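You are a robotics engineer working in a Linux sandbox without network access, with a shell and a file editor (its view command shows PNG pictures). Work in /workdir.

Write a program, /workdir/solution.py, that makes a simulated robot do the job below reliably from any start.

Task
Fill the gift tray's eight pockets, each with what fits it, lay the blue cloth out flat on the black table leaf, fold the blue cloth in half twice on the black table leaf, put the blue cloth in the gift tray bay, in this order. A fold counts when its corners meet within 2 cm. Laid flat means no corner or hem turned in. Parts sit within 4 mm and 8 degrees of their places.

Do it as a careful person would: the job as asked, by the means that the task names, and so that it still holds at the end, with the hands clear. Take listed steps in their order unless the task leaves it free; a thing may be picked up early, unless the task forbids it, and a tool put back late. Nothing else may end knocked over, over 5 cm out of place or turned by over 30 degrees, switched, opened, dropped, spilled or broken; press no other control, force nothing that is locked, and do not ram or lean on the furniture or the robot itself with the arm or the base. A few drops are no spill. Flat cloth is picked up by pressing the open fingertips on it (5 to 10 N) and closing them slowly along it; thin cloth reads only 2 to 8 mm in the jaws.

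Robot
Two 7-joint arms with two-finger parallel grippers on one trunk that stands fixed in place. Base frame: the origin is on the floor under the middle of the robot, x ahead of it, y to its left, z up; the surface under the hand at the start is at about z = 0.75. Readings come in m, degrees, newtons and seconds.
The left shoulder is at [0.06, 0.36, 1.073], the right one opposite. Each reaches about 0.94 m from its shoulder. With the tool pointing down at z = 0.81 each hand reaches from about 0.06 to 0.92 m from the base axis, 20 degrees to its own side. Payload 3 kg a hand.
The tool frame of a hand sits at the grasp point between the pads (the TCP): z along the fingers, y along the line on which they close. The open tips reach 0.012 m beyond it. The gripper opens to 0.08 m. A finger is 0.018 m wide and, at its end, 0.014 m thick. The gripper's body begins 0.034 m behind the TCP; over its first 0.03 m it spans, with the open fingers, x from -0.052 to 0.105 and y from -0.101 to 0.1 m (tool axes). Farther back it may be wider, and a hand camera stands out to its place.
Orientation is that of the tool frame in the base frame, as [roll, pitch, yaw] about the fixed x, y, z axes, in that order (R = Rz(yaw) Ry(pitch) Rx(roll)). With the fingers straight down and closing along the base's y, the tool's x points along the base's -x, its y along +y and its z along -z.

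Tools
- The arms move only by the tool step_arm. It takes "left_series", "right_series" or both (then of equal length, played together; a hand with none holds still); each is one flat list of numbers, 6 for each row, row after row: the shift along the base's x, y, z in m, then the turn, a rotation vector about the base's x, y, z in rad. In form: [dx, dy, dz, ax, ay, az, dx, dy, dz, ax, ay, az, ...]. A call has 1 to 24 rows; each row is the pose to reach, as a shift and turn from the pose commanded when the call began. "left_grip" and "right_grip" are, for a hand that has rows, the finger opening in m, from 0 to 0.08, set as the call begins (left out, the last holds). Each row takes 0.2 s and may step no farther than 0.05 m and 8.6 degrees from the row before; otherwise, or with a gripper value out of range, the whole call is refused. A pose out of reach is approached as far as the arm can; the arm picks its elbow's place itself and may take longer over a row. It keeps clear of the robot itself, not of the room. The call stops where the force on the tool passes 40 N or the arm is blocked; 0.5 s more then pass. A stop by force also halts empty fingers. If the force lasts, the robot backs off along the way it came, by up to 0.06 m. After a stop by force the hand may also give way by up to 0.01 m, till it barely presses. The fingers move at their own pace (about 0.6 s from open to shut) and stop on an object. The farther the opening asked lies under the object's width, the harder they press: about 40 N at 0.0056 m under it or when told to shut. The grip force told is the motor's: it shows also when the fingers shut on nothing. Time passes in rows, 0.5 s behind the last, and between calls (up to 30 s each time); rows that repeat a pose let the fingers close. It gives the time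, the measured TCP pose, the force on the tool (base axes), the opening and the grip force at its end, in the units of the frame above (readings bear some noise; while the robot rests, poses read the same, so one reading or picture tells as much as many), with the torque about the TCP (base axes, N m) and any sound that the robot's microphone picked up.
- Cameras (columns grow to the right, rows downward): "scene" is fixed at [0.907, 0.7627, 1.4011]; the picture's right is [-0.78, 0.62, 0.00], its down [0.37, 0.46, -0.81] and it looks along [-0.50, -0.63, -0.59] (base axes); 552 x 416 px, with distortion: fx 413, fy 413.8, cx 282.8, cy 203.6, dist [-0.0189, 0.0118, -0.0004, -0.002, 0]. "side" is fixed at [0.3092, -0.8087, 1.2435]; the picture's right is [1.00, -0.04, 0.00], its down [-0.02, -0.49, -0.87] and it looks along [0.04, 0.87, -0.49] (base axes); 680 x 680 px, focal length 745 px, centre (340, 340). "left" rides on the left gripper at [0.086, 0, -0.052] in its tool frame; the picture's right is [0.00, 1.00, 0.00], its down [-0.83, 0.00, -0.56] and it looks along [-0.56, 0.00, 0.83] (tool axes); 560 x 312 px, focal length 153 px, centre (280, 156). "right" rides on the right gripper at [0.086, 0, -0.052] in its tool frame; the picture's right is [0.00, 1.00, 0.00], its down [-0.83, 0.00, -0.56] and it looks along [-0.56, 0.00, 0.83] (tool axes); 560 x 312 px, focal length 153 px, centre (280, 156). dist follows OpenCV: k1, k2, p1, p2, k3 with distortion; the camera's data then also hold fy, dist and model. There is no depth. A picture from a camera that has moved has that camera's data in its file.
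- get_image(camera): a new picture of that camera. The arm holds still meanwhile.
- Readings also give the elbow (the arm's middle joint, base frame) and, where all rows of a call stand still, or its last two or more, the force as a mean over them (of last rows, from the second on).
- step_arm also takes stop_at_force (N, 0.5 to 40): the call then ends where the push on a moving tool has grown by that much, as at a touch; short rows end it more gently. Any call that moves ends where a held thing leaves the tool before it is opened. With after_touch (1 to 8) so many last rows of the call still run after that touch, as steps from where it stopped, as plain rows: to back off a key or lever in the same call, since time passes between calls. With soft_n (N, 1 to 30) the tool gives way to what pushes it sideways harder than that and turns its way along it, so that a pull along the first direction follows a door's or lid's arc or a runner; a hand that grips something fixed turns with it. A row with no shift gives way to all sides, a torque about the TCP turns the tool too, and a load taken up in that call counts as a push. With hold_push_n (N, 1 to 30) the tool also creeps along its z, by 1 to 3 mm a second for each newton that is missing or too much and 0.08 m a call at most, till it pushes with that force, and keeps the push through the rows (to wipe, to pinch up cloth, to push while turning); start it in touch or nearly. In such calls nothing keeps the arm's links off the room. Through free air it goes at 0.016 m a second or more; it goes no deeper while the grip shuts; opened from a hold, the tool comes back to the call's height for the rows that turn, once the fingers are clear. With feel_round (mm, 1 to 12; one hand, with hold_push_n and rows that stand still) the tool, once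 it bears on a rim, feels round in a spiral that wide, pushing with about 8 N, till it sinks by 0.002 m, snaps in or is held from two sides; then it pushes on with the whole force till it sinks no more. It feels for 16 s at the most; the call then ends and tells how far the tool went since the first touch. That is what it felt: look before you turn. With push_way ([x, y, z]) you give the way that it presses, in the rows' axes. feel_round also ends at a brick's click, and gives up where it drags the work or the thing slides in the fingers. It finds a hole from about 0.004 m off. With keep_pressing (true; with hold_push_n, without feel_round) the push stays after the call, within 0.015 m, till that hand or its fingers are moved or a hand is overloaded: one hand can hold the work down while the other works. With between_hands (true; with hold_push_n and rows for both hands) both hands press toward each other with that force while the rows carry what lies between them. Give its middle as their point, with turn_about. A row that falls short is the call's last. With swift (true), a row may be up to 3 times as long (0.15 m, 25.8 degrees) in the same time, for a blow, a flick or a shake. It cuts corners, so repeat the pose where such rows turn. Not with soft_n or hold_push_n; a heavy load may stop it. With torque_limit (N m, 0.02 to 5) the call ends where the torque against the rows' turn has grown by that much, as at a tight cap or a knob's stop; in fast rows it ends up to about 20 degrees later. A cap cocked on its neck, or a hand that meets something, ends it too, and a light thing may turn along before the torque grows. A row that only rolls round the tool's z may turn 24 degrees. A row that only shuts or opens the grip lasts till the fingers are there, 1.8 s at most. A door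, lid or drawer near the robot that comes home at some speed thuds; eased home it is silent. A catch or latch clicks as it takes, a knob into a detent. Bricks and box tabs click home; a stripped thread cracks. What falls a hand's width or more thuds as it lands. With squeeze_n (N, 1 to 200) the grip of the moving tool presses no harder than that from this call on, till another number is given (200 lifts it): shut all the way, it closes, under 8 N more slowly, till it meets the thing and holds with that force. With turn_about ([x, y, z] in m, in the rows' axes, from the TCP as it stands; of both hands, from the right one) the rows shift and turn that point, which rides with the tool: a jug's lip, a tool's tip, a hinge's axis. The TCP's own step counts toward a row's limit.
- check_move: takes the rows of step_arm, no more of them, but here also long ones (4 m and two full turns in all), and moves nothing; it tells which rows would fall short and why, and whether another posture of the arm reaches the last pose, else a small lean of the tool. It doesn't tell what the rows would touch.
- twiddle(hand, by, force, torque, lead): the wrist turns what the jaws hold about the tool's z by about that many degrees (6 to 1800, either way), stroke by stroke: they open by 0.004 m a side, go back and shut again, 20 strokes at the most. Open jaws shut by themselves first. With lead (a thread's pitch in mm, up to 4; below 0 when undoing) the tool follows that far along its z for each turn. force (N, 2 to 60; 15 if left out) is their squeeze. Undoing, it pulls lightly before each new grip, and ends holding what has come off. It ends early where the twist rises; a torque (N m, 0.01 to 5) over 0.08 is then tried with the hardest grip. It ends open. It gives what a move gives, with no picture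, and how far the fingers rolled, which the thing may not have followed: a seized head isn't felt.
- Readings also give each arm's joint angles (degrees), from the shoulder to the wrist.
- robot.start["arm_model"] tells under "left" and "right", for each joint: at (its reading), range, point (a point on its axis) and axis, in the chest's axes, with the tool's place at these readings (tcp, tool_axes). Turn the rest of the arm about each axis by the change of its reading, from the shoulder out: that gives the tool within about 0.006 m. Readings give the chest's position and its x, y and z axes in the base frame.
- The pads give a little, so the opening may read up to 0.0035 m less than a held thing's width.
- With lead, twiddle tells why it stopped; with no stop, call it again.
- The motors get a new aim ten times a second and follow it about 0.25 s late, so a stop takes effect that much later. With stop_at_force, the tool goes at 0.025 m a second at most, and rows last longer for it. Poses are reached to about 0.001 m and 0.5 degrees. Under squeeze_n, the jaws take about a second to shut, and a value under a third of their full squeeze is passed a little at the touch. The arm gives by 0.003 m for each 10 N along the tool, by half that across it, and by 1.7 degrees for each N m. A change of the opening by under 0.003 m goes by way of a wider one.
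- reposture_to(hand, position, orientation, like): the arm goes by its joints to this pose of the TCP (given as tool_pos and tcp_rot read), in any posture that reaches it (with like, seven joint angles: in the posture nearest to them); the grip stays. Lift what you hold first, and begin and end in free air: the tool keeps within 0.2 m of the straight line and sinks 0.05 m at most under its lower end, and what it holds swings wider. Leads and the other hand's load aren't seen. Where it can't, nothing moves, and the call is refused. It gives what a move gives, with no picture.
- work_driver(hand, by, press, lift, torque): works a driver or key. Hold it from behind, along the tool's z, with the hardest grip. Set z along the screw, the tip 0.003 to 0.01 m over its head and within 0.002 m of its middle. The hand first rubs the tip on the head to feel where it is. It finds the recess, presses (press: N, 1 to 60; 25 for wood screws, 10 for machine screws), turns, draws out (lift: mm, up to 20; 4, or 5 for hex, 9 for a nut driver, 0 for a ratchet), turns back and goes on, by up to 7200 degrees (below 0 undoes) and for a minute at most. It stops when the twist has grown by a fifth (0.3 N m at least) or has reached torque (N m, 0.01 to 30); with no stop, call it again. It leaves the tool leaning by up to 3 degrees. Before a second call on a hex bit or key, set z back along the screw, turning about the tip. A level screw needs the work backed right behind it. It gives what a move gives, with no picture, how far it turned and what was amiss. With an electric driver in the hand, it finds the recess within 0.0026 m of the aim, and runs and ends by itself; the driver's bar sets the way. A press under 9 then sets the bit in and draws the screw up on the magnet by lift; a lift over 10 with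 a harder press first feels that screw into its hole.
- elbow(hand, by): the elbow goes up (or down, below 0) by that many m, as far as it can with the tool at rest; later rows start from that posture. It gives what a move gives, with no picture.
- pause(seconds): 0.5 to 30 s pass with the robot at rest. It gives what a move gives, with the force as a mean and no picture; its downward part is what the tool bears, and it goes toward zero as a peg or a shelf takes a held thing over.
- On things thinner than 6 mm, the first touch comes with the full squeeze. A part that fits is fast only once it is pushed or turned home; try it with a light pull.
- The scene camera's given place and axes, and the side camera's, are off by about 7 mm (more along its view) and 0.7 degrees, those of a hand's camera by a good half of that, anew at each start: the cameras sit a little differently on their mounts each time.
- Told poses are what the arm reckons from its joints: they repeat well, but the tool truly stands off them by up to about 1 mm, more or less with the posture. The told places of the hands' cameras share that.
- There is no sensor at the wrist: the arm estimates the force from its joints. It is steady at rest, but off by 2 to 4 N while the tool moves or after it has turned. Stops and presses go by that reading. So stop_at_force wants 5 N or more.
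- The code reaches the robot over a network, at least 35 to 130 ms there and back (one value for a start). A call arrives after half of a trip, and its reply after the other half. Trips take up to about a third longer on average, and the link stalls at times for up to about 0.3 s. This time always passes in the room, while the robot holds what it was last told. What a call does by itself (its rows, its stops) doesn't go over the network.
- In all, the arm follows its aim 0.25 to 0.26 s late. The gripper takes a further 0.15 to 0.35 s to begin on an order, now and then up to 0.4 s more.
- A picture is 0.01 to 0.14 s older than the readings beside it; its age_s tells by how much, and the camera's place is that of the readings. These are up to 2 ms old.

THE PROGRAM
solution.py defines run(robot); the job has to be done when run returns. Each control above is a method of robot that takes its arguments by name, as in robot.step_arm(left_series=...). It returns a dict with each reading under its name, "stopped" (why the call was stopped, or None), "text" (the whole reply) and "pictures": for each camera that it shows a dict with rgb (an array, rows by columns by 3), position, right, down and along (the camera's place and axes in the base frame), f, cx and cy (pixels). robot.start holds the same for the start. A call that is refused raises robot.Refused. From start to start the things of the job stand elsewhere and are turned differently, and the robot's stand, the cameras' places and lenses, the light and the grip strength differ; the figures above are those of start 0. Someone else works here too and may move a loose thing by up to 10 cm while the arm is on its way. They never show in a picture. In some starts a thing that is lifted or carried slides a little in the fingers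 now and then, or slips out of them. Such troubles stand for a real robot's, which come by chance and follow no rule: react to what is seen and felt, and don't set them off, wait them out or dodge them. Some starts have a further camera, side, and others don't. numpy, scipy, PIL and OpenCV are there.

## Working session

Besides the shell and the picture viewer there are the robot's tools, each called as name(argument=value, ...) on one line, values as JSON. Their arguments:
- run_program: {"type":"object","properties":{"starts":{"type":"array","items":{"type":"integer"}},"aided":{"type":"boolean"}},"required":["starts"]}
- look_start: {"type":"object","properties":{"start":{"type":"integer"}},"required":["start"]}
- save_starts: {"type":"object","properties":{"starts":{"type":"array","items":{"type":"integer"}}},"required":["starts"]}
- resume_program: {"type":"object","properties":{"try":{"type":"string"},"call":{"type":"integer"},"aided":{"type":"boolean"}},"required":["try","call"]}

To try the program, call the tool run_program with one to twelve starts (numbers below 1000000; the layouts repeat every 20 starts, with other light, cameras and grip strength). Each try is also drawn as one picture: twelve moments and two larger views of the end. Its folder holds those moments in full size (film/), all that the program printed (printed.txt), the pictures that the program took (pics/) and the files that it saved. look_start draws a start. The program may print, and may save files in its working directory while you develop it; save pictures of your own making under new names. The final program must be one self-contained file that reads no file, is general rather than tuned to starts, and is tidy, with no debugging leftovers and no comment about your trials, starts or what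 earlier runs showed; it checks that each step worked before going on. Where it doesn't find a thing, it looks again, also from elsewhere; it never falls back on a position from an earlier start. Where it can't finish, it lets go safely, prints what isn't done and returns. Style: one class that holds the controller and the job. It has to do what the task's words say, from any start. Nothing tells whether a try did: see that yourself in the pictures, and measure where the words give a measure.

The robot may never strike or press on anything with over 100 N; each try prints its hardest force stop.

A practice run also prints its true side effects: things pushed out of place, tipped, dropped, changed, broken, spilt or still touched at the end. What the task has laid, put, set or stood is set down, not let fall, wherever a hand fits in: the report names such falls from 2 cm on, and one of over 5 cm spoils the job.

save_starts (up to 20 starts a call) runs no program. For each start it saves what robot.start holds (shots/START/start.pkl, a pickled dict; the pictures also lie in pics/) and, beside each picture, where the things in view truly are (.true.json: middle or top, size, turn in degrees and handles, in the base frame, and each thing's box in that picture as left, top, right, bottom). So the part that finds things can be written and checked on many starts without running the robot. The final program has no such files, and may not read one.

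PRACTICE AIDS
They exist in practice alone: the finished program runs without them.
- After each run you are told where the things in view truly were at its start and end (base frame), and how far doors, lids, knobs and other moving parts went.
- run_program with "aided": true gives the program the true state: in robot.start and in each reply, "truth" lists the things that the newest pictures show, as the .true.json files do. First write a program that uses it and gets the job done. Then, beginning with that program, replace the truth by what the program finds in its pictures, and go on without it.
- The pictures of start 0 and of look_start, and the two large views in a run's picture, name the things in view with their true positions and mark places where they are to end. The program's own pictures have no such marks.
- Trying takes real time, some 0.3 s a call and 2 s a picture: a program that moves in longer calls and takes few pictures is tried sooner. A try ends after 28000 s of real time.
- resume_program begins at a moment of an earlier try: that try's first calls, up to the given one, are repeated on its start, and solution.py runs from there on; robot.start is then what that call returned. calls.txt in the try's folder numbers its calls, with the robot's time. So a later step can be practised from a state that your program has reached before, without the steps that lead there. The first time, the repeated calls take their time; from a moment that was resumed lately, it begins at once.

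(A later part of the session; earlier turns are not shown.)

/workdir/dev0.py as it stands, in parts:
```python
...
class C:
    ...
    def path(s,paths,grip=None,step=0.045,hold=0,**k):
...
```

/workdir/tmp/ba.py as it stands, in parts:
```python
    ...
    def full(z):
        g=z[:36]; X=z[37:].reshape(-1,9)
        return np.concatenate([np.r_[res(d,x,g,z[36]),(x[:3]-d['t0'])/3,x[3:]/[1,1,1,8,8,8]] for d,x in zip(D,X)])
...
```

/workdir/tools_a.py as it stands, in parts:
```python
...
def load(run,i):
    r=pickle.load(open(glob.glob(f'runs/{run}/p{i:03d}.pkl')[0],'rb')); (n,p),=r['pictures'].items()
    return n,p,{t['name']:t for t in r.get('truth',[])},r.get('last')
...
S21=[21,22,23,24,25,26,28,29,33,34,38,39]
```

View /workdir/tmp/a.png

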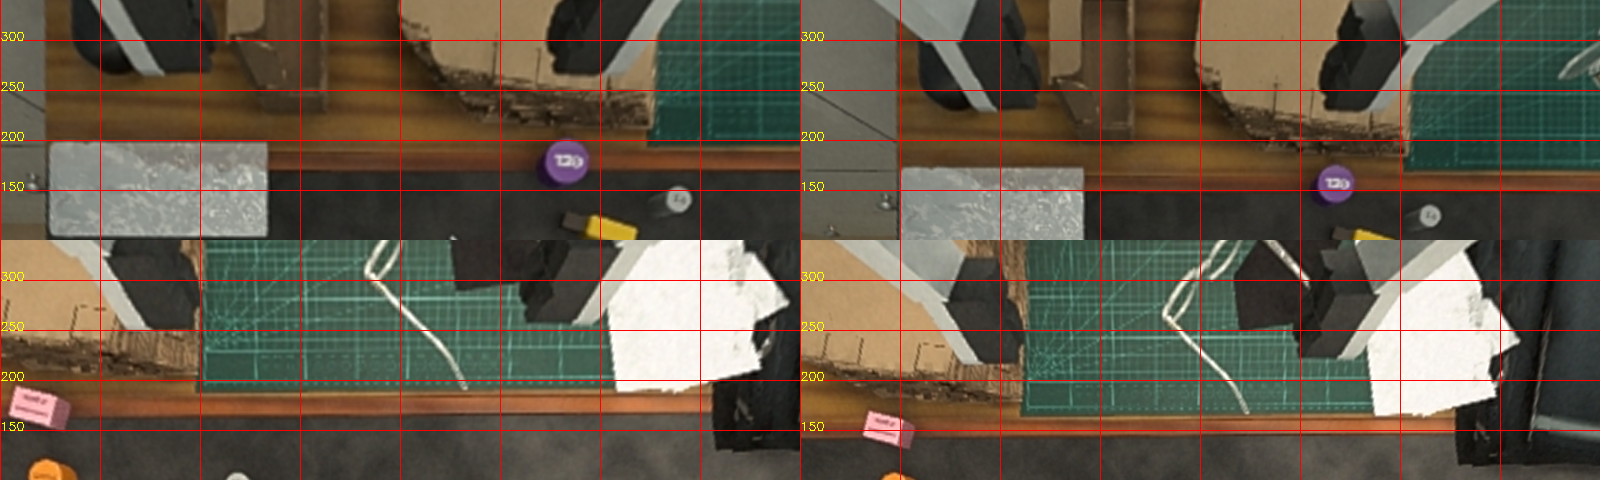

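```bash
cd /workdir && mkdir -p src && cat > src/a_head.py <<'EOF'
"""Packs the gift tray: eight parts into their pockets, then the cloth, folded twice, into the bay.

A hand's pose is (x, y, z, yaw, lean) in m and degrees. At yaw 0 and lean 0 the fingers point
down, close along y, and the hand's camera is on the robot's side; lean turns the hand about the
line on which the fingers close. A thing's pose is (x, y, z of its foot, yaw, pitch).
"""
from itertools import product
from types import SimpleNamespace as Record

import cv2
import numpy as np
from scipy import ndimage
from scipy.optimize import least_squares
from scipy.spatial.transform import Rotation

HANDS = ("left", "right")
SIDE = {"left": 1, "right": -1}
TABLE = 0.75
TIP = 0.012                   # the fingertips reach this far beyond the TCP
TRAVEL = TABLE + 0.1          # TCP height at which a held part clears all that lies on the leaf
LEAF = np.array([0.32, 1.28])

# The tray in its own frame: the bay lies toward +y, the foam insert toward -y.
TRAY = np.array([0.186, 0.284])
TRAY_FLOOR, FOAM_TOP, TRAY_RIM = 0.003, 0.013, 0.016
FOAM_X, FOAM_Y = 0.09, (-0.139, -0.021)
BAY, BAY_Y = np.array([0.176, 0.158]), 0.0585

# The parts in packing order, which keeps the fingers clear of those already packed.
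# body: the coloured block or pot that is gripped; nose: what stands out from its +x end;
# turns: in how many ways it fits its pocket (0: round); jaws: the hand's yaws in the tray's frame
# that leave room for the fingers; colour: ranges of hue, saturation, and brightness over the leaf's.
PARTS = {
    "mini driver": Record(body=(0.050, 0.016, 0.016), nose=(0.034, 0.004), turns=2,
                          pocket=(-0.042, -0.037), jaws=(0,), colour=((-14, 11), (0.45, 1), (1.2, 2.2))),
    "lens brush": Record(body=(0.046, 0.020, 0.018), nose=(0.022, 0.015), turns=2,
                         pocket=(0.051, -0.037), jaws=(0,), colour=((39, 64), (0.45, 1), (1.8, 2.8))),
    "hook box": Record(body=(0.040, 0.028, 0.018), nose=None, turns=2,
                       pocket=(-0.064, -0.116), jaws=(0, 90), colour=((-50, -4), (0.1, 0.5), (1.6, 3))),
    "wax cube": Record(body=(0.024, 0.024, 0.022), nose=None, turns=4,
                       pocket=(-0.018, -0.116), jaws=(0,), colour=((88, 138), (0.25, 1), (1.1, 2))),
    "screw vial": Record(body=(0.022, 0.022, 0.026), nose=None, turns=0,
                         pocket=(0.068, -0.121), jaws=(0, 90), colour=((0, 360), (0, 0.2), (1.7, 2.4))),
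    "pad pot": Record(body=(0.031, 0.031, 0.020), nose=None, turns=0,
                      pocket=(0.024, -0.115), jaws=(0,), colour=((21, 36), (0.55, 1), (2.2, 3.3))),
    "gel pot": Record(body=(0.040, 0.040, 0.022), nose=None, turns=0,
                      pocket=(0.062, -0.079), jaws=(90,), colour=((243, 298), (0.15, 1), (1.3, 2.2))),
    "cleaner bottle": Record(body=(0.068, 0.026, 0.026), nose=(0.028, 0.02), turns=2,
                             pocket=(-0.036, -0.075), jaws=(0,), colour=((148, 184), (0.22, 1), (1.3, 2.2))),
}
CLOTH_COLOUR = ((190, 226), (0.16, 0.8), (1.2, 2))
TRAY_COLOUR = ((195, 230), (0.3, 1), (0.6, 1))
FOAM_COLOUR = ((25, 70), (0.04, 0.4), (1.8, 2.6))


class GiftTrayPacker:
    """Drives both arms, reads the hands' cameras and does the job."""

    def __init__(self, robot):
        self.robot = robot
        self.reading = robot.pause(seconds=0.5)
        self.ordered = {hand: self.measured(hand) for hand in HANDS}
        self.pose = {hand: np.r_[self.ordered[hand][0], 0, 0] for hand in HANDS}
        self.mount = {hand: np.zeros(6) for hand in HANDS}
        self.leaf = None
        self.tray = None
        self.seen = {}
        self.packed = set()

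EOF
cat > src/b_geom.py <<'EOF'
    # ------------------------------------------------------------------ geometry

    @staticmethod
    def wrap(angle, about=0.0, period=360.0):
        return (angle - about + period / 2) % period - period / 2 + about

    @staticmethod
    def heading(yaw):
        return np.array([np.cos(np.radians(yaw)), np.sin(np.radians(yaw))])

    @staticmethod
    def bearing(vector):
        return np.degrees(np.arctan2(vector[1], vector[0]))

    @staticmethod
    def axes(pose):
        """The rotation matrix of a thing's pose."""
        (cy, cp), (sy, sp) = np.cos(np.radians(pose[3:5])), np.sin(np.radians(pose[3:5]))
        return np.array([[cy * cp, -sy, cy * sp], [sy * cp, cy, sy * sp], [-sp, 0, cp]])

    def tool_turn(self, pose):
        return Rotation.from_matrix(self.axes(pose) * [-1, 1, -1])

    def to_base(self, pose, points):
        return np.asarray(points) @ self.axes(pose).T + pose[:3]

    def to_own(self, pose, points):
        return (np.asarray(points) - pose[:3]) @ self.axes(pose)

    @staticmethod
    def at_height(pose, z):
        return np.r_[pose[:2], z, pose[3:]]

    @staticmethod
    def box(xs, ys, zs):
        return np.array(list(product(xs, ys, zs)))

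    @staticmethod
    def shoulder(hand):
        return np.array([0.06, 0.36 * SIDE[hand], 1.073])

    def hand_pose(self, hand, point, yaw, lean=0.0):
        """The pose with its yaw brought into the range of the wrist."""
        outward = self.bearing(np.asarray(point[:2]) - self.shoulder(hand)[:2])
        return np.r_[point, self.wrap(yaw, outward + 45), lean]

    def strain(self, hand, pose):
        """0 where the arm is at ease, growing toward 1 at the end of its reach or wrist turn."""
        way = pose[:3] - self.shoulder(hand)
        own = way @ self.axes(pose)
        wrist = np.hypot(np.hypot(*own[:2]) - 0.088, own[2] + 0.207)
        twist = abs(pose[3] - self.bearing(way) - 45)
        return max(0, (0.225 - wrist) / 0.04, (wrist - 0.66) / 0.035, (twist - 150) / 14)

EOF
cat > src/c_move.py <<'EOF'
    # ------------------------------------------------------------------ motion

    def measured(self, hand):
        return (np.array(self.reading[hand + "_tool_pos"]),
                Rotation.from_euler("xyz", self.reading[hand + "_tcp_rot"], degrees=True))

    def gap(self, hand):
        return self.reading[hand + "_finger_gap"]

    def move(self, ways, step=0.045, grip=None, rest=0, **options):
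        """Takes each hand through its list of poses, all together. Tells whether it got through."""
        rows = {hand: [self.pose[hand]] for hand in ways}
        for goals in zip(*ways.values()):
            spans = [goal - rows[hand][-1] for hand, goal in zip(ways, goals)]
            count = max(max(np.linalg.norm(s[:3]) / step, np.linalg.norm(s[3:]) / 7, 1) for s in spans)
            for hand, goal in zip(ways, goals):
                rows[hand] += list(np.linspace(rows[hand][-1], goal, int(np.ceil(count)) + 1)[1:])
        rows = {hand: poses[1:] + poses[-1:] * rest for hand, poses in rows.items()}
        for first in range(0, max(map(len, rows.values())), 24):
            if not self.send({hand: poses[first:first + 24] for hand, poses in rows.items()}, grip, options):
                return False
        return True

    def send(self, rows, grip, options):
        """One call of step_arm; keeps track of the pose that the robot counts the next rows from."""
        call, ends = dict(options), {}
        for hand, poses in rows.items():
            place, turn = self.ordered[hand]
            shifts = [np.r_[p[:3] - place, (self.tool_turn(p) * turn.inv()).as_rotvec()] for p in poses]
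            call[hand + "_series"] = np.ravel(shifts).tolist()
            ends[hand] = np.array(poses[-1])
            if grip is not None:
                call[hand + "_grip"] = float(grip)
        self.reading = self.robot.step_arm(**call)
        stopped = bool(self.reading["stopped"])
        for hand, end in ends.items():
            place, turn = self.measured(hand)
            if (self.tool_turn(end) * turn.inv()).magnitude() > 0.025:
                yaw, lean, _ = Rotation.from_matrix(turn.as_matrix() * [-1, 1, -1]).as_euler("ZYX", degrees=True)
                end[3:] = self.wrap(yaw, end[3]), lean
            if stopped or "hold_push_n" in options or np.linalg.norm(place - end[:3]) > 0.003:
                end[:3] = place
            self.pose[hand], self.ordered[hand] = end, (end[:3].copy(), self.tool_turn(end))
        return not stopped

    def go(self, hand, *poses, **options):
        return self.move({hand: poses or [self.pose[hand]]}, **options)

    def travel(self, goals, **options):
        """Up, across around the shoulder, and down to each hand's goal."""
        ways = {}
        for hand, goal in goals.items():
            start, end = (self.at_height(p, max(p[2], TRAVEL)) for p in (self.pose[hand], goal))
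            middle = (start + end) / 2
            if np.linalg.norm(end[:2] - start[:2]) > 0.15:
                middle[:2] = self.in_reach(hand, middle[:2])
            ways[hand] = [start, middle, end, goal]
        if not self.move(ways, **options):
            return False
        return all(np.linalg.norm(self.pose[hand][:3] - goal[:3]) < 0.01 for hand, goal in goals.items())

    def settle(self, hand, goal):
        """Goes to the pose and takes out what error the joints tell."""
        self.go(hand, goal, step=0.015)
        for _ in range(3):
            place, turn = self.measured(hand)
            error = np.r_[goal[:3] - place, (self.tool_turn(goal) * turn.inv()).as_rotvec(degrees=True)[2], 0]
            if np.linalg.norm(error[:3]) < 0.0004 and abs(error[3]) < 0.25:
                break
            self.go(hand, self.pose[hand] + np.clip(error, -1, 1), step=0.015)

    def in_reach(self, hand, spot):
        way = spot - self.shoulder(hand)[:2]
        return spot + way * (np.clip(np.linalg.norm(way), 0.32, 0.77) / np.linalg.norm(way) - 1)

    def lookout(self, hand, spot, height, yaw=0.0):
        """A pose from which the camera sees the spot on the table from about that height."""
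        point = self.in_reach(hand, np.asarray(spot[:2]) + 0.063 * self.heading(yaw))
        return self.hand_pose(hand, np.r_[point, TABLE + height - 0.078], yaw, 20)

    def park(self, hand):
        """Puts the hand aside, with its elbow up."""
        goal = np.array([0.38, 0.58 * SIDE[hand], TABLE + 0.28, 0, 0])
        if np.abs(self.pose[hand] - goal).max() > 0.01:
            self.travel({hand: goal})
        if abs(self.reading[hand + "_joint angles"][2]) > 55:
            self.reading = self.robot.elbow(hand=hand, by=0.3)

    def make_room(self, hand):
        self.park("left" if hand == "right" else "right")

EOF
cat > src/d_see.py <<'EOF'
    # ------------------------------------------------------------------ pictures

    def look(self, hand):
        """A picture from the hand, with its colours scaled so that the black leaf reads (1, 1, 1)."""
        picture = self.robot.get_image(camera=hand)["pictures"][hand]
        rgb = np.asarray(picture["rgb"], np.float32)
        sample = cv2.blur(rgb, (5, 5))[:200:3, ::3].reshape(-1, 3)
        grey = sample[np.ptp(sample, axis=1) <= 0.25 * sample.max(1)]
        level = grey.sum(1)
        rgb = rgb / np.maximum(grey[level <= 1.6 * np.percentile(level, 25)].mean(0), 1)
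        return Record(hand=hand, rgb=rgb, hsv=cv2.cvtColor(cv2.GaussianBlur(rgb, (0, 0), 0.7), cv2.COLOR_RGB2HSV),
                      axes=np.c_[picture["right"], picture["down"], picture["along"]],
                      place=np.array(picture["position"]), f=picture["f"],
                      centre=np.array([picture["cx"], picture["cy"]]) - 0.5,
                      tool=self.measured(hand), gap=self.gap(hand))

    def camera(self, view):
        """The camera's axes and place, corrected for the way that it sits on its mount."""
        mount = self.mount[view.hand]
        return view.axes @ cv2.Rodrigues(np.radians(mount[:3]))[0], view.place + view.axes @ mount[3:]

    def project(self, view, points):
        axes, place = self.camera(view)
        own = (points - place) @ axes
        return own[..., :2] / np.maximum(own[..., 2:], 0.005) * view.f + view.centre

    def shade(self, view, solids=()):
        """The pixels that the gripper or one of the convex solids covers."""
        place, turn = view.tool
        finger = np.r_[self.box((-0.011, 0.011), (0, 0.015), (TIP,)), self.box((-0.012, 0.012), (0, 0.03), (-0.04,))]
        gripper = [(finger + [0, view.gap / 2, 0]) * [1, side, 1] for side in (-1, 1)]
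        gripper.append(self.box((-0.03, 0.03), (-0.11, 0.11), (-0.036, -0.06)))
        mask = np.zeros(view.rgb.shape[:2], np.uint8)
        for solid in [turn.apply(piece) + place for piece in gripper] + list(solids):
            cv2.fillConvexPoly(mask, cv2.convexHull(self.project(view, solid).round().astype(np.int32)), 1)
        return cv2.dilate(mask, np.ones((5, 5), np.uint8))

    @staticmethod
    def likeness(view, colour):
        """From 0 to 1 for each pixel: how well it has the colour."""
        (hue0, hue1), (sat0, sat1), (dim, bright) = colour
        hue, sat, value = cv2.split(view.hsv)
        fits = ((hue - hue0) % 360 <= hue1 - hue0) & (sat >= sat0) & (sat <= sat1)
        return fits * np.clip((value - dim) / (bright - dim), 0, 1)

    @staticmethod
    def bare(view):
        """The pixels that look like the black leaf."""
        return (view.hsv[..., 2] < 1.7) & (view.hsv[..., 1] < 0.3)

    @staticmethod
    def grid(centre, size, cell):
        """The spots of a map of the table; x runs down its rows, y along them."""
        xs, ys = (c + cell * np.arange(-(s / 2 // cell), s / 2 // cell + 1) for c, s in zip(centre, size))
        return np.dstack(np.meshgrid(xs, ys, indexing="ij"))

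    def chart(self, view, image, spots, z, unseen=0.0):
        """Redraws an image of the view as a map of the level z."""
        pixels = self.project(view, np.dstack([spots, np.full(spots.shape[:2], z)])).astype(np.float32)
        image = image.astype(np.float32)
        image[self.shade(view) > 0] = unseen
        return cv2.remap(image, pixels, None, cv2.INTER_LINEAR, borderValue=unseen)

    def outside(self, spots, centre, size, yaw=0.0):
        """How far each spot lies outside the rectangle; below 0 within it."""
        own = (spots - centre[:2]) @ np.c_[self.heading(yaw), self.heading(yaw + 90)]
        return (np.abs(own) - np.asarray(size[:2]) / 2).max(-1)

    @staticmethod
    def contrast(chart, within, around):
        """For each spot of a map: its mean within a shape set there, less its mean around the shape."""
        kernel = within / within.sum() - around / around.sum()
        return cv2.filter2D(chart, -1, kernel.astype(np.float32), borderType=cv2.BORDER_CONSTANT)

    # ------------------------------------------------------------------ fitting outlines

    def body(self, name):
        """Points that span the part's body, in its own frame."""
        length, width, height = PARTS[name].body
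        if PARTS[name].turns:
            return self.box((-length / 2, length / 2), (-width / 2, width / 2), (0, height))
        return np.array([np.r_[self.heading(a) * width / 2, z] for a in range(0, 360, 12) for z in (0, height)])

    def nose(self, name):
        length, _, height = PARTS[name].body
        reach, thick = PARTS[name].nose
        return self.box((0, reach), (-thick / 2, thick / 2), (-thick / 2, thick / 2)) + [length / 2, 0, height / 2]

    def solids(self, name, pose):
        pieces = [self.body(name)] + ([self.nose(name)] if PARTS[name].nose else [])
        return [self.to_base(pose, piece) for piece in pieces]

    @staticmethod
    def along(corners, spacing):
        """Evenly spaced points on a closed polygon, and the polygon's direction at each."""
        sides = np.roll(corners, -1, 0) - corners
        lengths = np.linalg.norm(sides, axis=1)
        marks = np.arange(spacing / 2, lengths.sum(), spacing)
        which = np.searchsorted(np.cumsum(lengths), marks)
        ways = sides[which] / lengths[which, None]
        return corners[which] + ways * (marks - (np.cumsum(lengths) - lengths)[which])[:, None], ways

    def part_outline(self, name, pose, view):
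        """The silhouette of the part's body: points, directions, and the solids that may hide them."""
        body = self.body(name)
        pixels = self.project(view, self.to_base(pose, body)).astype(np.float32)
        hull = cv2.convexHull(pixels, clockwise=True, returnPoints=False).ravel()
        return *self.along(body[hull], 0.0015), self.solids(name, pose)[1:]

    def tray_outline(self, pose, view, held=()):
        """The rims of the foam and its pockets: points, directions, and the solids that may hide them."""
        foam = self.box((-FOAM_X, FOAM_X), FOAM_Y, (FOAM_TOP,))[[0, 2, 3, 1]]
        points, ways = self.along(foam, 0.004)
        eye = self.to_own(pose, self.camera(view)[1])
        behind_wall = (np.cross(ways, eye - points)[:, 2] < 0) & (ways[:, 0] > -0.5)
        points[behind_wall, 2] = TRAY_RIM
        rims, solids = [(points, ways)], list(held)
        for name, part in PARTS.items():
            x, y = (part.body[0] + (part.nose or (0,))[0]) / 2 + 0.001, part.body[1] / 2 + 0.001
            middle = np.r_[part.pocket, 0]
            if name in self.packed:
                solids.append(self.to_base(pose, self.box((-x, x), (-y, y), (FOAM_TOP, TRAY_FLOOR + part.body[2])) + middle))
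            elif part.turns:
                rims.append(self.along(self.box((-x, x), (-y, y), (FOAM_TOP,))[[0, 1, 3, 2]] + middle, 0.004))
            else:
                ring = np.array([np.r_[self.heading(-a) * x, FOAM_TOP] for a in range(0, 360, 10)])
                rims.append(self.along(ring + middle, 0.004))
        return *(np.vstack(column) for column in zip(*rims)), solids

    def find_edges(self, view, pose, outline, reach, bright):
        """Looks for an edge across the outline at each of its points, up to reach pixels away.

        The thing lies to the left of its outline. It is brighter than what is beside it, or else
        is told from that by its colour.
        """
        points, ways, solids = outline(pose, view)
        pixels = self.project(view, self.to_base(pose, points))
        shown = ndimage.map_coordinates(self.shade(view, solids), pixels.T[::-1], order=0, cval=1) == 0
        points, ways, pixels = points[shown], ways[shown], pixels[shown]
        if len(points) < 8:
            return None
        tangents = self.project(view, self.to_base(pose, points + 1e-4 * ways)) - pixels
        normals = tangents[:, ::-1] * [-1, 1] / np.maximum(np.linalg.norm(tangents, axis=1), 1e-9)[:, None]
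        offsets = np.arange(-reach - 0.75, reach + 0.76, 0.125)
        lines = (pixels[:, None] + normals[:, None] * offsets[:, None]).astype(np.float32)
        profiles = cv2.remap(cv2.GaussianBlur(view.rgb, (0, 0), 0.5), lines, None, cv2.INTER_CUBIC,
                             borderMode=cv2.BORDER_REPLICATE)
        if bright:
            tint = np.tile([1.0, 1.0, 0.0], (len(points), 1))
        else:
            tint = np.median(profiles[:, 0], axis=0) - profiles[:, -4:].mean(1)
        levels = np.einsum("ijk,ik->ij", profiles, tint / np.maximum(np.linalg.norm(tint, axis=1), 1e-6)[:, None])
        drops, offsets = levels[:, :-12] - levels[:, 12:], offsets[6:-6]
        best = (drops * np.exp(-(offsets / reach) ** 2 / (2 if reach > 3 else 20))).argmax(1)
        found = (drops.max(1) > 0.12) & (np.abs(offsets[best]) < reach)
        return Record(view=view, points=points[found], normals=normals[found], count=len(points),
                      pixels=(pixels + normals * offsets[best, None])[found])

    def fit(self, views, outline, pose, play, reaches=(5, 3, 2), bright=False, mount_play=None):
        """Moves the outline onto the edges in the views; with mount_play, the camera on its mount too.

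        play tells how far the pose may be off, along and about the thing's own axes. Returns the
        pose and the share of the outline that lies on an edge in the worst view.
        """
        hand, start, share = views[0].hand, np.array(pose, float), 0.0
        play = np.r_[play, np.zeros(6) if mount_play is None else mount_play]
        mount, free = self.mount[hand].copy(), np.flatnonzero(play)

        def apply(values):
            change = np.zeros(11)
            change[free] = values * play[free]
            self.mount[hand] = mount + change[5:]
            return np.r_[self.to_base(start, change[:3]), start[3:] + change[3:5]]

        def misses(values, matches):
            at = apply(values)
            return [((self.project(m.view, self.to_base(at, m.points)) - m.pixels) * m.normals).sum(1) for m in matches]

        values = np.zeros(len(free))
        for reach in reaches:
            matches = [self.find_edges(view, apply(values), outline, reach, bright) for view in views]
            matches = [match for match in matches if match]
            if not matches:
                return apply(0 * values), 0.0
            values = least_squares(lambda v: np.concatenate(misses(v, matches) + [np.tile(v / 4, 16)]), values,
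                                   loss="cauchy", f_scale=reach / 3).x
            share = min((np.abs(miss) < 1.2).sum() / m.count for miss, m in zip(misses(values, matches), matches))
        return apply(values), share

    def fit_part(self, name, views, pose, play=None, **options):
        play = (0.01, 0.01, 0, 10 * bool(PARTS[name].turns), 0) if play is None else play
        return self.fit(views, lambda at, view: self.part_outline(name, at, view), pose, play, **options)

    def fit_tray(self, views, pose, held=(), **options):
        return self.fit(views, lambda at, view: self.tray_outline(at, view, held), pose, (0.01, 0.01, 0, 4, 0),
                        bright=True, **options)

EOF
cat > src/e_find.py <<'EOF'
    # ------------------------------------------------------------------ finding things

    def spot_leaf(self, views):
        """The middle of the black leaf."""
        spots = self.grid((0.5, 0), (0.76, 1.8), 0.004)
        dark = np.where(spots[..., 1] > 0, *(self.chart(view, self.bare(view), spots, TABLE, 0.5) for view in views))
        out = self.outside(self.grid((0, 0), LEAF + 0.06, 0.004), np.zeros(2), LEAF)
        score = self.contrast(dark, (out < 0) & (out > -0.03), out > 0)
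        return spots.reshape(-1, 2)[score.argmax()] if score.max() > 0.25 else None

    def spot_tray(self, view):
        """The tray's pose from one picture taken well above it."""
        spots = self.grid((self.leaf[0], view.place[1]), (0.6, 1.1), 0.004)
        foam, blue = (self.chart(view, self.likeness(view, colour), spots, TABLE + 0.01)
                      for colour in (FOAM_COLOUR, TRAY_COLOUR))
        window, best = self.grid((0, 0), (0.38, 0.38), 0.004), (0.8, None)
        for yaw in range(-180, 180, 4):
            out = self.outside(window, np.zeros(2), TRAY, yaw)
            bay = window @ self.heading(yaw + 90) > FOAM_Y[1]
            ring = (out > 0.002) & (out < 0.02)
            score = self.contrast(foam, (out < 0) & ~bay, ring | (out < 0) & bay)
            score += self.contrast(blue, (out < 0) & bay, ring | (out < 0) & ~bay)
            if score.max() > best[0]:
                best = score.max(), np.r_[spots.reshape(-1, 2)[score.argmax()], TABLE, yaw, 0]
        return None if best[1] is None else self.fit_tray([view], best[1], reaches=(3, 2))[0]

    def spot_part(self, name, view, centre, size):
        """The likeliest pose of the part within that area, and a score from 0 to 1."""
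        part, spots = PARTS[name], self.grid(centre, size, 0.002)
        z = TABLE + 0.9 * part.body[2]
        chart = self.chart(view, self.likeness(view, part.colour), spots, z)
        chart = cv2.morphologyEx(chart, cv2.MORPH_CLOSE, np.ones((5, 5), np.uint8))
        window, best = self.grid((0, 0), (0.1, 0.1), 0.002), (-1, None)
        for yaw in np.arange(0, 360 / part.turns, 7.5) if part.turns else [0]:
            if part.turns:
                out = self.outside(window, np.zeros(2), part.body, yaw)
            else:
                out = np.linalg.norm(window, axis=2) - part.body[0] / 2
            score = self.contrast(chart, out < 0, (out > 0.002) & (out < 0.01))
            if name == "screw vial":
                score -= self.near_bottle(view, spots, z)
            if score.max() > best[0]:
                best = score.max(), np.r_[spots.reshape(-1, 2)[score.argmax()], TABLE, yaw, 0]
        return best[1], best[0]

    def near_bottle(self, view, spots, z):
        """A penalty for grey things that join the bottle: its cap looks much like the vial."""
        bottle = self.chart(view, self.likeness(view, PARTS["cleaner bottle"].colour), spots, z) > 0.5
        return 0.4 * ndimage.binary_dilation(ndimage.binary_opening(bottle, iterations=2), np.ones((3, 3)), 9)

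    def point_nose(self, name, pose, views):
        """The pose, turned round if the part's nose is at the other end."""
        if not PARTS[name].nose:
            return pose
        (length, _, height), (reach, thick) = PARTS[name].body, PARTS[name].nose
        xs, z = length / 2 + reach * np.linspace(0.3, 0.85, 12), [(height + thick) / 2]
        strips = [self.box(xs, ys, z) for ys in (thick * np.linspace(-0.3, 0.3, 7),
                                                thick / 2 + np.linspace(0.003, 0.008, 7),
                                                -thick / 2 - np.linspace(0.003, 0.008, 7))]

        def stands_out(at):
            total = 0
            for view in views:
                pixels = self.project(view, self.to_base(at, np.array(strips))).astype(np.float32)
                on, *beside = np.median(cv2.remap(view.rgb, pixels, None, cv2.INTER_LINEAR), axis=1)
                if name == "lens brush":
                    steps = [abs((on - off).mean()) + 3 * np.ptp(on - off) for off in beside]
                    total += min(steps) - 2 * max(0, on.max() - 1.7) - 3 * max(0, np.ptp(on) - 0.4)
                else:
                    total += on.min() - np.mean([off.min() for off in beside])
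            return total

        return max((pose, pose + [0, 0, 0, 180, 0]), key=stands_out)

    def find_leaf_and_tray(self):
        for x, height in ((0.5, 0.45), (0.4, 0.5), (0.6, 0.4)):
            self.travel({hand: self.lookout(hand, (x, 0.3 * SIDE[hand]), height) for hand in HANDS}, grip=0.08)
            views = [self.look(hand) for hand in HANDS]
            self.leaf = self.spot_leaf(views)
            if self.leaf is not None:
                self.tray = self.spot_tray(views[1])
                return self.find_tray()
        raise RuntimeError("the black table leaf was not found")

    def find_tray(self):
        """Looks for the tray from above where it was, then from elsewhere."""
        spots = [(self.leaf[0], y) for y in (-0.35, -0.1, -0.55, 0.15)]
        for spot in spots if self.tray is None else [self.tray[:2]] + spots:
            self.travel({"right": self.lookout("right", spot, 0.28)})
            pose = self.spot_tray(self.look("right"))
            if pose is not None:
                self.tray = pose
                return
        raise RuntimeError("the gift tray was not found")

    def calibrate_right(self):
        """Learns how the right camera sits on its mount from views of the foam from all round."""
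        for _ in range(3):
            middle, views = self.to_base(self.tray, [0, np.mean(FOAM_Y), 0])[:2], []
            for yaw, aside, z in ((0, 0.1, 0.11), (-75, 0, 0.08), (0, -0.1, 0.11), (105, 0, 0.08)):
                spot = middle + 0.03 * self.heading(yaw) + [0, aside]
                point = self.in_reach("right", spot)
                lean = 20 * (yaw == 0 and np.linalg.norm(point - spot) > 0.005)
                self.go("right", self.hand_pose("right", np.r_[point, TABLE + z], yaw, lean), rest=1)
                views.append(self.look("right"))
            pose, share = self.fit_tray(views, self.tray, reaches=(12, 9, 6, 4, 3, 2),
                                        mount_play=[0.5] * 3 + [0.005] * 3)
            if share > 0.7:
                self.tray = pose
                return
            self.mount["right"] = np.zeros(6)
            self.find_tray()
        raise RuntimeError("the pockets could not be measured")

    def calibrate_left(self, name, pose):
        """Learns the left camera's offset on its mount from two opposite views of a part."""
        views = []
        for yaw in (-90, 90):
            self.travel({"left": self.lookout("left", pose, 0.18, yaw)})
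            views.append(self.look("left"))
        _, share = self.fit_part(name, views, pose, reaches=(9, 6, 4, 2), mount_play=[0, 0, 0, 0.005, 0.005, 0.002])
        if share < 0.6:
            self.mount["left"] = np.zeros(6)

    def survey(self, attempt=0):
        """Looks over the whole leaf with both hands and notes where each part seems to be."""
        x, height = self.leaf[0] + (0, 0.06, -0.06)[attempt % 3], (0.34, 0.3, 0.38)[attempt % 3]
        best = dict.fromkeys(PARTS, (None, 0.3))
        for ys in ((0.16, -0.36), (0.44, -0.1)):
            self.travel({hand: self.lookout(hand, (x, y + self.leaf[1]), height) for hand, y in zip(HANDS, ys)}, grip=0.08)
            for view, name in product([self.look(hand) for hand in HANDS], PARTS):
                found = self.spot_part(name, view, (self.leaf[0] + 0.04, view.place[1]), (0.46, 0.48))
                best[name] = max(best[name], found, key=lambda candidate: candidate[1])
        self.seen = {name: pose for name, (pose, _) in best.items() if pose is not None}

EOF
cat > build.py <<'EOF'
import glob,sys
src=''.join(open(f).read() for f in sorted(glob.glob('/workdir/src/*.py')))
open('/workdir/core.py','w').write(src)
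EOF
cat > off.py <<'EOF'
import build
from tools_a import *
from core import *
np.set_printoptions(precision=4,suppress=True,linewidth=200)
class Fake:
    def pause(s,**k): return s.last
    def get_image(s,camera): return {'pictures':{camera:s.pic}}
def make(run):
    f=Fake(); f.last=load(run,0)[3]; return GiftTrayPacker(f)
def view(g,run,i):
    n,p,T,l=load(run,i); g.robot.pic=p; g.reading=l; v=g.look(n); v.T=T; v.raw=p['rgb']; return v
def tpose(t):
    n=t['name']; p=np.r_[t['centre'][:2],t['foot_top_z'][0],t['yaw'],0]
    if n in PARTS and PARTS[n].nose: p[:2]-=GiftTrayPacker.heading(p[3])*PARTS[n].nose[0]/2
    return p
def err(n,p,t):
    d=p-tpose(t); k=1 if n not in PARTS or PARTS[n].nose else PARTS[n].turns
    return np.r_[d[:3]*1000,GiftTrayPacker.wrap(d[3],0,360/k) if k else 0].round(1)
EOF
cat > tmp/o1.py <<'EOF'
import sys; sys.path.insert(0,'.')
from off import *
import time
for s in S21:
    run=f'021_start{s}'; g=make(run); V=[view(g,run,i) for i in range(17)]; T={}
    for v in V[:4]: T.update(v.T)
    t=time.time(); g.leaf=g.spot_leaf(V[:2]); tr=g.spot_tray(V[1])
    tr2,sh=g.fit_tray(V[4:8]+[V[3]],tr,reaches=(12,9,6,4,3,2),mount_play=[.5]*3+[.005]*3)
    print(s,((g.leaf-T['black table leaf']['top'][:2])*1000).round(),err('',tr,T['gift tray']),err('',tr2,T['gift tray']),round(sh,2),g.mount['right'],round(time.time()-t,1))
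    o=[]
    for n in PARTS:
        p,sc=max((g.spot_part(n,v,(g.leaf[0]+.04,v.place[1]),(.46,.48)) for v in V[2:4]),key=lambda c:c[1]); e=np.linalg.norm(err(n,p,T[n])[:2]); o.append(f'{n[:4]} {sc:.2f} {e:.0f}')
    print('   ',' | '.join(o)); o={}
    for l in open(f'runs/{run}/printed.txt'):
        if l[0].isdigit():
            v=V[int(l.split()[0])]; n=' '.join(l.split()[1:3]); p,sc=g.spot_part(n,v,T[n]['centre'][:2],(.26,.26)); p,sh=g.fit_part(n,[v],p); p=g.point_nose(n,p,[v]); p,sh=g.fit_part(n,[v],p)
            e=err(n,p,v.T[n]); o[n]=f'{v.hand[0]} {sc:.2f} {sh:.2f} {np.linalg.norm(e[:2]):.1f} {e[3]:.0f}'
    print('   ',' | '.join(o[n] for n in PARTS))
EOF
python3 tmp/o1.py
```

```text
21 [-2. 12.] [3.6 5.4 0.  0.2] [ 0.5  0.9  0.  -0.4] 1.0 [ 0.2708 -0.1574  0.6464 -0.004  -0.     -0.0026] 1.2
    mini 0.94 5 | lens 0.94 1 | hook 0.71 4 | wax  0.95 3 | scre 0.94 2 | pad  0.97 1 | gel  0.96 4 | clea 0.93 5
    l 0.95 0.90 4.9 0 | l 0.96 0.97 2.6 -0 | l 0.98 0.73 2.7 -0 | l 0.98 0.74 3.0 -0 | l 0.96 1.00 2.9 0 | l 0.99 0.96 3.1 0 | l 0.96 0.79 3.9 0 | l 0.96 0.99 2.1 -0
22 [-6. -4.] [-7.1  0.5  0.  -0.4] [-0.9 -1.1  0.  -0.5] 0.97 [-0.1092 -0.2529 -0.0073 -0.0004  0.0042  0.0014] 0.8
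    mini 0.95 3 | lens 0.94 5 | hook 0.95 2 | wax  1.00 4 | scre 0.96 2 | pad  0.94 4 | gel  0.96 4 | clea 0.94 2
    l 0.95 0.80 4.0 0 | r 0.97 0.99 0.8 0 | r 0.96 1.00 2.5 -0 | l 1.00 0.77 2.7 1 | r 0.96 0.95 2.5 0 | l 0.96 0.91 1.4 0 | l 0.95 0.69 1.8 0 | l 0.94 0.81 5.3 -0
23 [-6. -8.] [-1.4  0.1  0.   0.5] [-1.1 -0.2  0.   0.3] 0.85 [ 0.2006 -0.1514  0.277  -0.0007  0.0021  0.0017] 0.8
    mini 0.96 6 | lens 0.96 9 | hook 0.90 4 | wax  0.93 8 | scre 0.96 2 | pad  0.94 10 | gel  0.96 1 | clea 0.93 1
    l 0.98 0.83 8.5 -1 | r 0.95 0.99 2.0 0 | l 0.90 0.51 6.4 -1 | l 0.97 0.73 5.5 4 | l 0.91 0.96 6.4 0 | l 0.94 0.96 5.5 0 | l 0.95 0.62 7.7 0 | r 0.96 0.97 1.0 0
24 [ -8. -22.] [ -6.6 -10.2   0.    0.5] [-0.5 -1.   0.   0.2] 0.85 [-0.2549  0.7273  0.2931  0.0007  0.0009  0.0036] 1.1
    mini 0.94 5 | lens 0.94 4 | hook 0.94 5 | wax  0.93 3 | scre 0.97 1 | pad  0.27 523 | gel  0.98 3 | clea 0.88 4
    l 0.96 0.87 3.7 -0 | r 0.96 0.90 3.2 0 | l 0.92 1.00 3.0 -0 | l 0.90 0.82 3.4 -0 | r 0.97 0.98 2.0 0 | l 0.94 0.92 3.2 0 | r 0.95 0.95 2.2 0 | l 0.91 0.91 4.0 -0
25 [ -4. -14.] [ 2.6 -5.2  0.  -0.1] [ 0.7  0.7  0.  -0.4] 0.99 [ 0.1737  0.2119  0.3947  0.0035 -0.0028  0.0039] 0.7
    mini 0.94 1 | lens 0.95 3 | hook 0.95 3 | wax  0.95 2 | scre 0.94 4 | pad  0.99 0 | gel  0.93 0 | clea 0.96 2
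    l 0.97 0.90 3.8 1 | l 0.95 0.91 5.0 0 | l 0.96 1.00 4.3 -0 | r 0.96 0.96 1.9 1 | r 0.97 1.00 0.9 0 | r 0.81 0.96 1.7 0 | l 0.94 0.94 4.7 0 | r 0.97 0.95 1.1 -0
26 [  2. -10.] [-2.7 -2.6  0.  -0.4] [-0.4  1.4  0.  -0.3] 0.99 [0.1869 0.2349 0.0965 0.002  0.0038 0.0002] 1.0
    mini 0.95 4 | lens 0.96 3 | hook 0.98 4 | wax  0.95 1 | scre 0.95 1 | pad  0.98 5 | gel  0.96 2 | clea 0.93 5
    l 0.96 0.75 2.1 -2 | r 0.95 0.97 0.4 0 | r 0.95 1.00 1.0 -0 | r 0.88 0.97 1.6 -1 | l 0.91 0.73 2.8 0 | l 0.96 0.69 2.4 0 | l 0.94 0.65 2.5 0 | l 0.71 0.66 4.3 -1
28 [ -6. -18.] [-83.  -76.5   0.   81.9] [-68.5 -69.    0.   82.2] 0.04 [-1.8817 -1.7393  0.1585  0.0115 -0.0068  0.0065] 0.8
    mini 0.90 9 | lens 0.95 4 | hook 0.95 13 | wax  0.96 7 | scre 0.98 7 | pad  0.87 18 | gel  0.91 9 | clea 0.89 11
    r 0.84 0.66 10.1 -3 | l 0.95 0.99 5.6 1 | r 0.91 0.59 3.2 -0 | r 0.91 0.49 4.4 4 | l 0.98 0.98 4.7 0 | r 0.87 0.56 3.3 0 | l 0.93 0.77 4.1 0 | l 0.92 0.91 3.3 0
29 [ -4. -18.] [ -6.7 -10.2   0.   -0.3] [-0.5 -1.   0.  -0.4] 0.92 [-0.191   0.3864  0.0908  0.0025  0.0019  0.0045] 1.1
    mini 0.93 6 | lens 0.95 5 | hook 1.00 2 | wax  0.91 3 | scre 0.93 2 | pad  0.97 7 | gel  0.93 7 | clea 0.92 7
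    r 0.98 0.86 2.5 -1 | l 0.97 0.91 4.8 -1 | r 0.95 1.00 0.7 0 | r 0.96 0.91 1.5 0 | r 0.92 0.98 2.0 0 | r 0.95 1.00 3.1 0 | r 0.97 0.88 2.6 0 | l 0.96 0.94 6.8 0
33 [2. 0.] [1.4 3.2 0.  0.3] [ 1.  -0.5  0.   0.3] 0.99 [ 0.1964 -0.2053 -0.0873 -0.0009  0.0016 -0.0014] 0.8
    mini 0.90 2 | lens 0.96 1 | hook 0.95 1 | wax  0.97 1 | scre 0.97 1 | pad  0.97 4 | gel  0.96 1 | clea 0.95 4
    r 0.97 0.95 1.0 -0 | l 0.96 0.99 2.4 -0 | r 0.94 1.00 1.2 -0 | l 0.93 0.98 2.7 2 | l 0.86 1.00 2.7 0 | l 0.93 1.00 1.8 0 | r 0.93 0.99 0.7 0 | l 0.95 0.98 1.1 -0
34 [-2.  0.] [-3.9  5.5  0.   0.4] [-2.2  1.   0.   0.4] 0.97 [-0.0027  0.0873 -0.0895 -0.0053 -0.0003  0.0006] 1.1
    mini 0.96 6 | lens 0.94 4 | hook 0.96 6 | wax  0.96 6 | scre 0.96 7 | pad  0.19 187 | gel  0.96 9 | clea 0.96 7
    r 0.96 0.93 0.9 0 | l 0.93 0.88 2.5 -0 | l 0.93 1.00 3.7 -1 | l 0.92 0.99 3.5 -1 | r 0.97 0.99 0.8 0 | r 0.95 0.98 2.4 0 | r 0.91 0.95 1.1 0 | r 0.95 0.92 2.1 0
38 [4. 6.] [ 6.4 11.7  0.   0.3] [ 9.5  9.6  0.  -0.1] 0.37 [ 0.1554 -1.11    0.0212  0.0057  0.0042  0.0034] 1.1
    mini 0.97 12 | lens 0.94 12 | hook 0.93 12 | wax  0.95 13 | scre 0.95 11 | pad  0.73 4 | gel  0.91 10 | clea 0.89 9
    r 0.96 0.94 12.7 -1 | r 0.92 1.00 12.6 -0 | r 0.87 1.00 14.7 0 | r 0.92 0.99 13.7 1 | r 0.87 1.00 14.2 0 | l 0.95 0.99 3.4 0 | r 0.89 1.00 14.7 0 | l 0.99 0.95 3.9 0
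39 [0. 6.] [ 2.9 -3.   0.   0.3] [0.9 0.2 0.  0.2] 0.99 [ 0.0091  0.302   0.1547  0.0006 -0.0016 -0.0018] 1.1
    mini 0.96 5 | lens 0.94 7 | hook 0.96 1 | wax  0.97 6 | scre 0.93 3 | pad  0.98 7 | gel  0.96 0 | clea 0.94 1
    r 0.95 0.92 0.1 1 | l 0.95 0.96 3.9 -0 | r 0.90 1.00 1.0 -0 | l 0.88 0.98 3.9 1 | l 0.95 0.98 3.9 0 | l 0.93 1.00 4.5 0 | r 0.95 0.92 2.0 0 | r 0.96 0.94 2.3 1
```

```bash
cd /workdir && cat > tmp/o2.py <<'EOF'
import sys; sys.path.insert(0,'.')
from off import *
np.set_printoptions(precision=2)
for s in S21:
    run=f'021_start{s}'; g=make(run); V=[view(g,run,i) for i in range(9)]; T={}
    for v in V[:4]: T.update(v.T)
    L=np.array(T['black table leaf']['top'])
    def at(v,P,w=5):
        u=g.project(v,np.array(P,float)); c=np.median(cv2.getRectSubPix(v.rgb,(w,w),tuple(map(float,u))).reshape(-1,3),0); h=cv2.cvtColor(np.float32([[c]]),cv2.COLOR_RGB2HSV)[0,0]; return f'{h[0]:.0f} {h[1]:.2f} {h[2]:.1f}'
    tr=tpose(T['gift tray'])
    print(s,(V[2].raw/V[2].rgb.clip(1e-3)).max((0,1)).round(),'pad',at(V[2],np.array(T['pad pot']['centre'])+[0,0,.01],9),'|wood',at(V[2],L+[.21,.35,0]),'|bord',at(V[2],L+[.172,.3,0],3),'|foam',at(V[1],g.to_base(tr,[0,-.08,.01]),21),'|bay',at(V[1],g.to_base(tr,[0,.1,0]),11),'|cloth',at(V[8],T['blue cloth']['centre'],21))
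EOF
python3 tmp/o2.py
```

```text
21 [46. 45. 41.] pad 30 0.75 4.2 |wood 33 0.55 2.4 |bord 19 0.52 1.9 |foam 54 0.08 4.2 |bay 213 0.41 2.1 |cloth 207 0.40 3.4
22 [48. 48. 49.] pad 27 0.64 4.5 |wood 34 0.54 2.5 |bord 18 0.55 1.9 |foam 42 0.17 4.3 |bay 213 0.39 2.2 |cloth 207 0.41 3.0
23 [69. 66. 66.] pad 34 0.66 3.5 |wood 31 0.53 1.9 |bord 17 0.42 1.6 |foam 60 0.08 4.4 |bay 213 0.40 2.1 |cloth 206 0.39 2.8
24 [54. 53. 47.] pad 30 0.51 4.4 |wood 33 0.56 2.4 |bord 18 0.54 1.9 |foam 226 0.07 4.4 |bay 213 0.36 1.9 |cloth 207 0.40 3.2
25 [48. 47. 43.] pad 29 0.71 4.6 |wood 33 0.55 2.3 |bord 17 0.52 1.8 |foam 39 0.18 4.5 |bay 213 0.38 2.2 |cloth 210 0.40 3.2
26 [41. 39. 40.] pad 29 0.76 4.9 |wood 33 0.55 1.9 |bord 19 0.56 1.8 |foam 43 0.16 4.9 |bay 214 0.36 2.1 |cloth 207 0.40 3.2
28 [58. 57. 54.] pad 30 0.43 4.3 |wood 33 0.53 2.4 |bord 18 0.54 2.1 |foam 255 0.02 3.9 |bay 212 0.39 2.8 |cloth 207 0.37 2.7
29 [50. 51. 50.] pad 28 0.63 4.3 |wood 32 0.53 2.6 |bord 19 0.47 1.8 |foam 45 0.06 5.4 |bay 213 0.35 2.1 |cloth 205 0.42 3.6
33 [47. 48. 46.] pad 29 0.70 4.4 |wood 34 0.54 2.4 |bord 20 0.52 2.0 |foam 42 0.14 4.5 |bay 212 0.36 2.0 |cloth 207 0.41 3.2
34 [53. 50. 47.] pad 30 0.54 4.4 |wood 33 0.54 2.4 |bord 19 0.54 1.9 |foam 51 0.06 4.3 |bay 214 0.36 2.1 |cloth 207 0.35 2.4
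38 [45. 42. 38.] pad 26 0.60 4.8 |wood 34 0.57 2.4 |bord 17 0.52 2.0 |foam 39 0.18 4.5 |bay 213 0.40 2.2 |cloth 208 0.43 3.3
39 [52. 55. 55.] pad 29 0.68 4.4 |wood 33 0.54 2.4 |bord 17 0.53 1.9 |foam 45 0.12 4.5 |bay 214 0.37 2.1 |cloth 209 0.42 2.6
```

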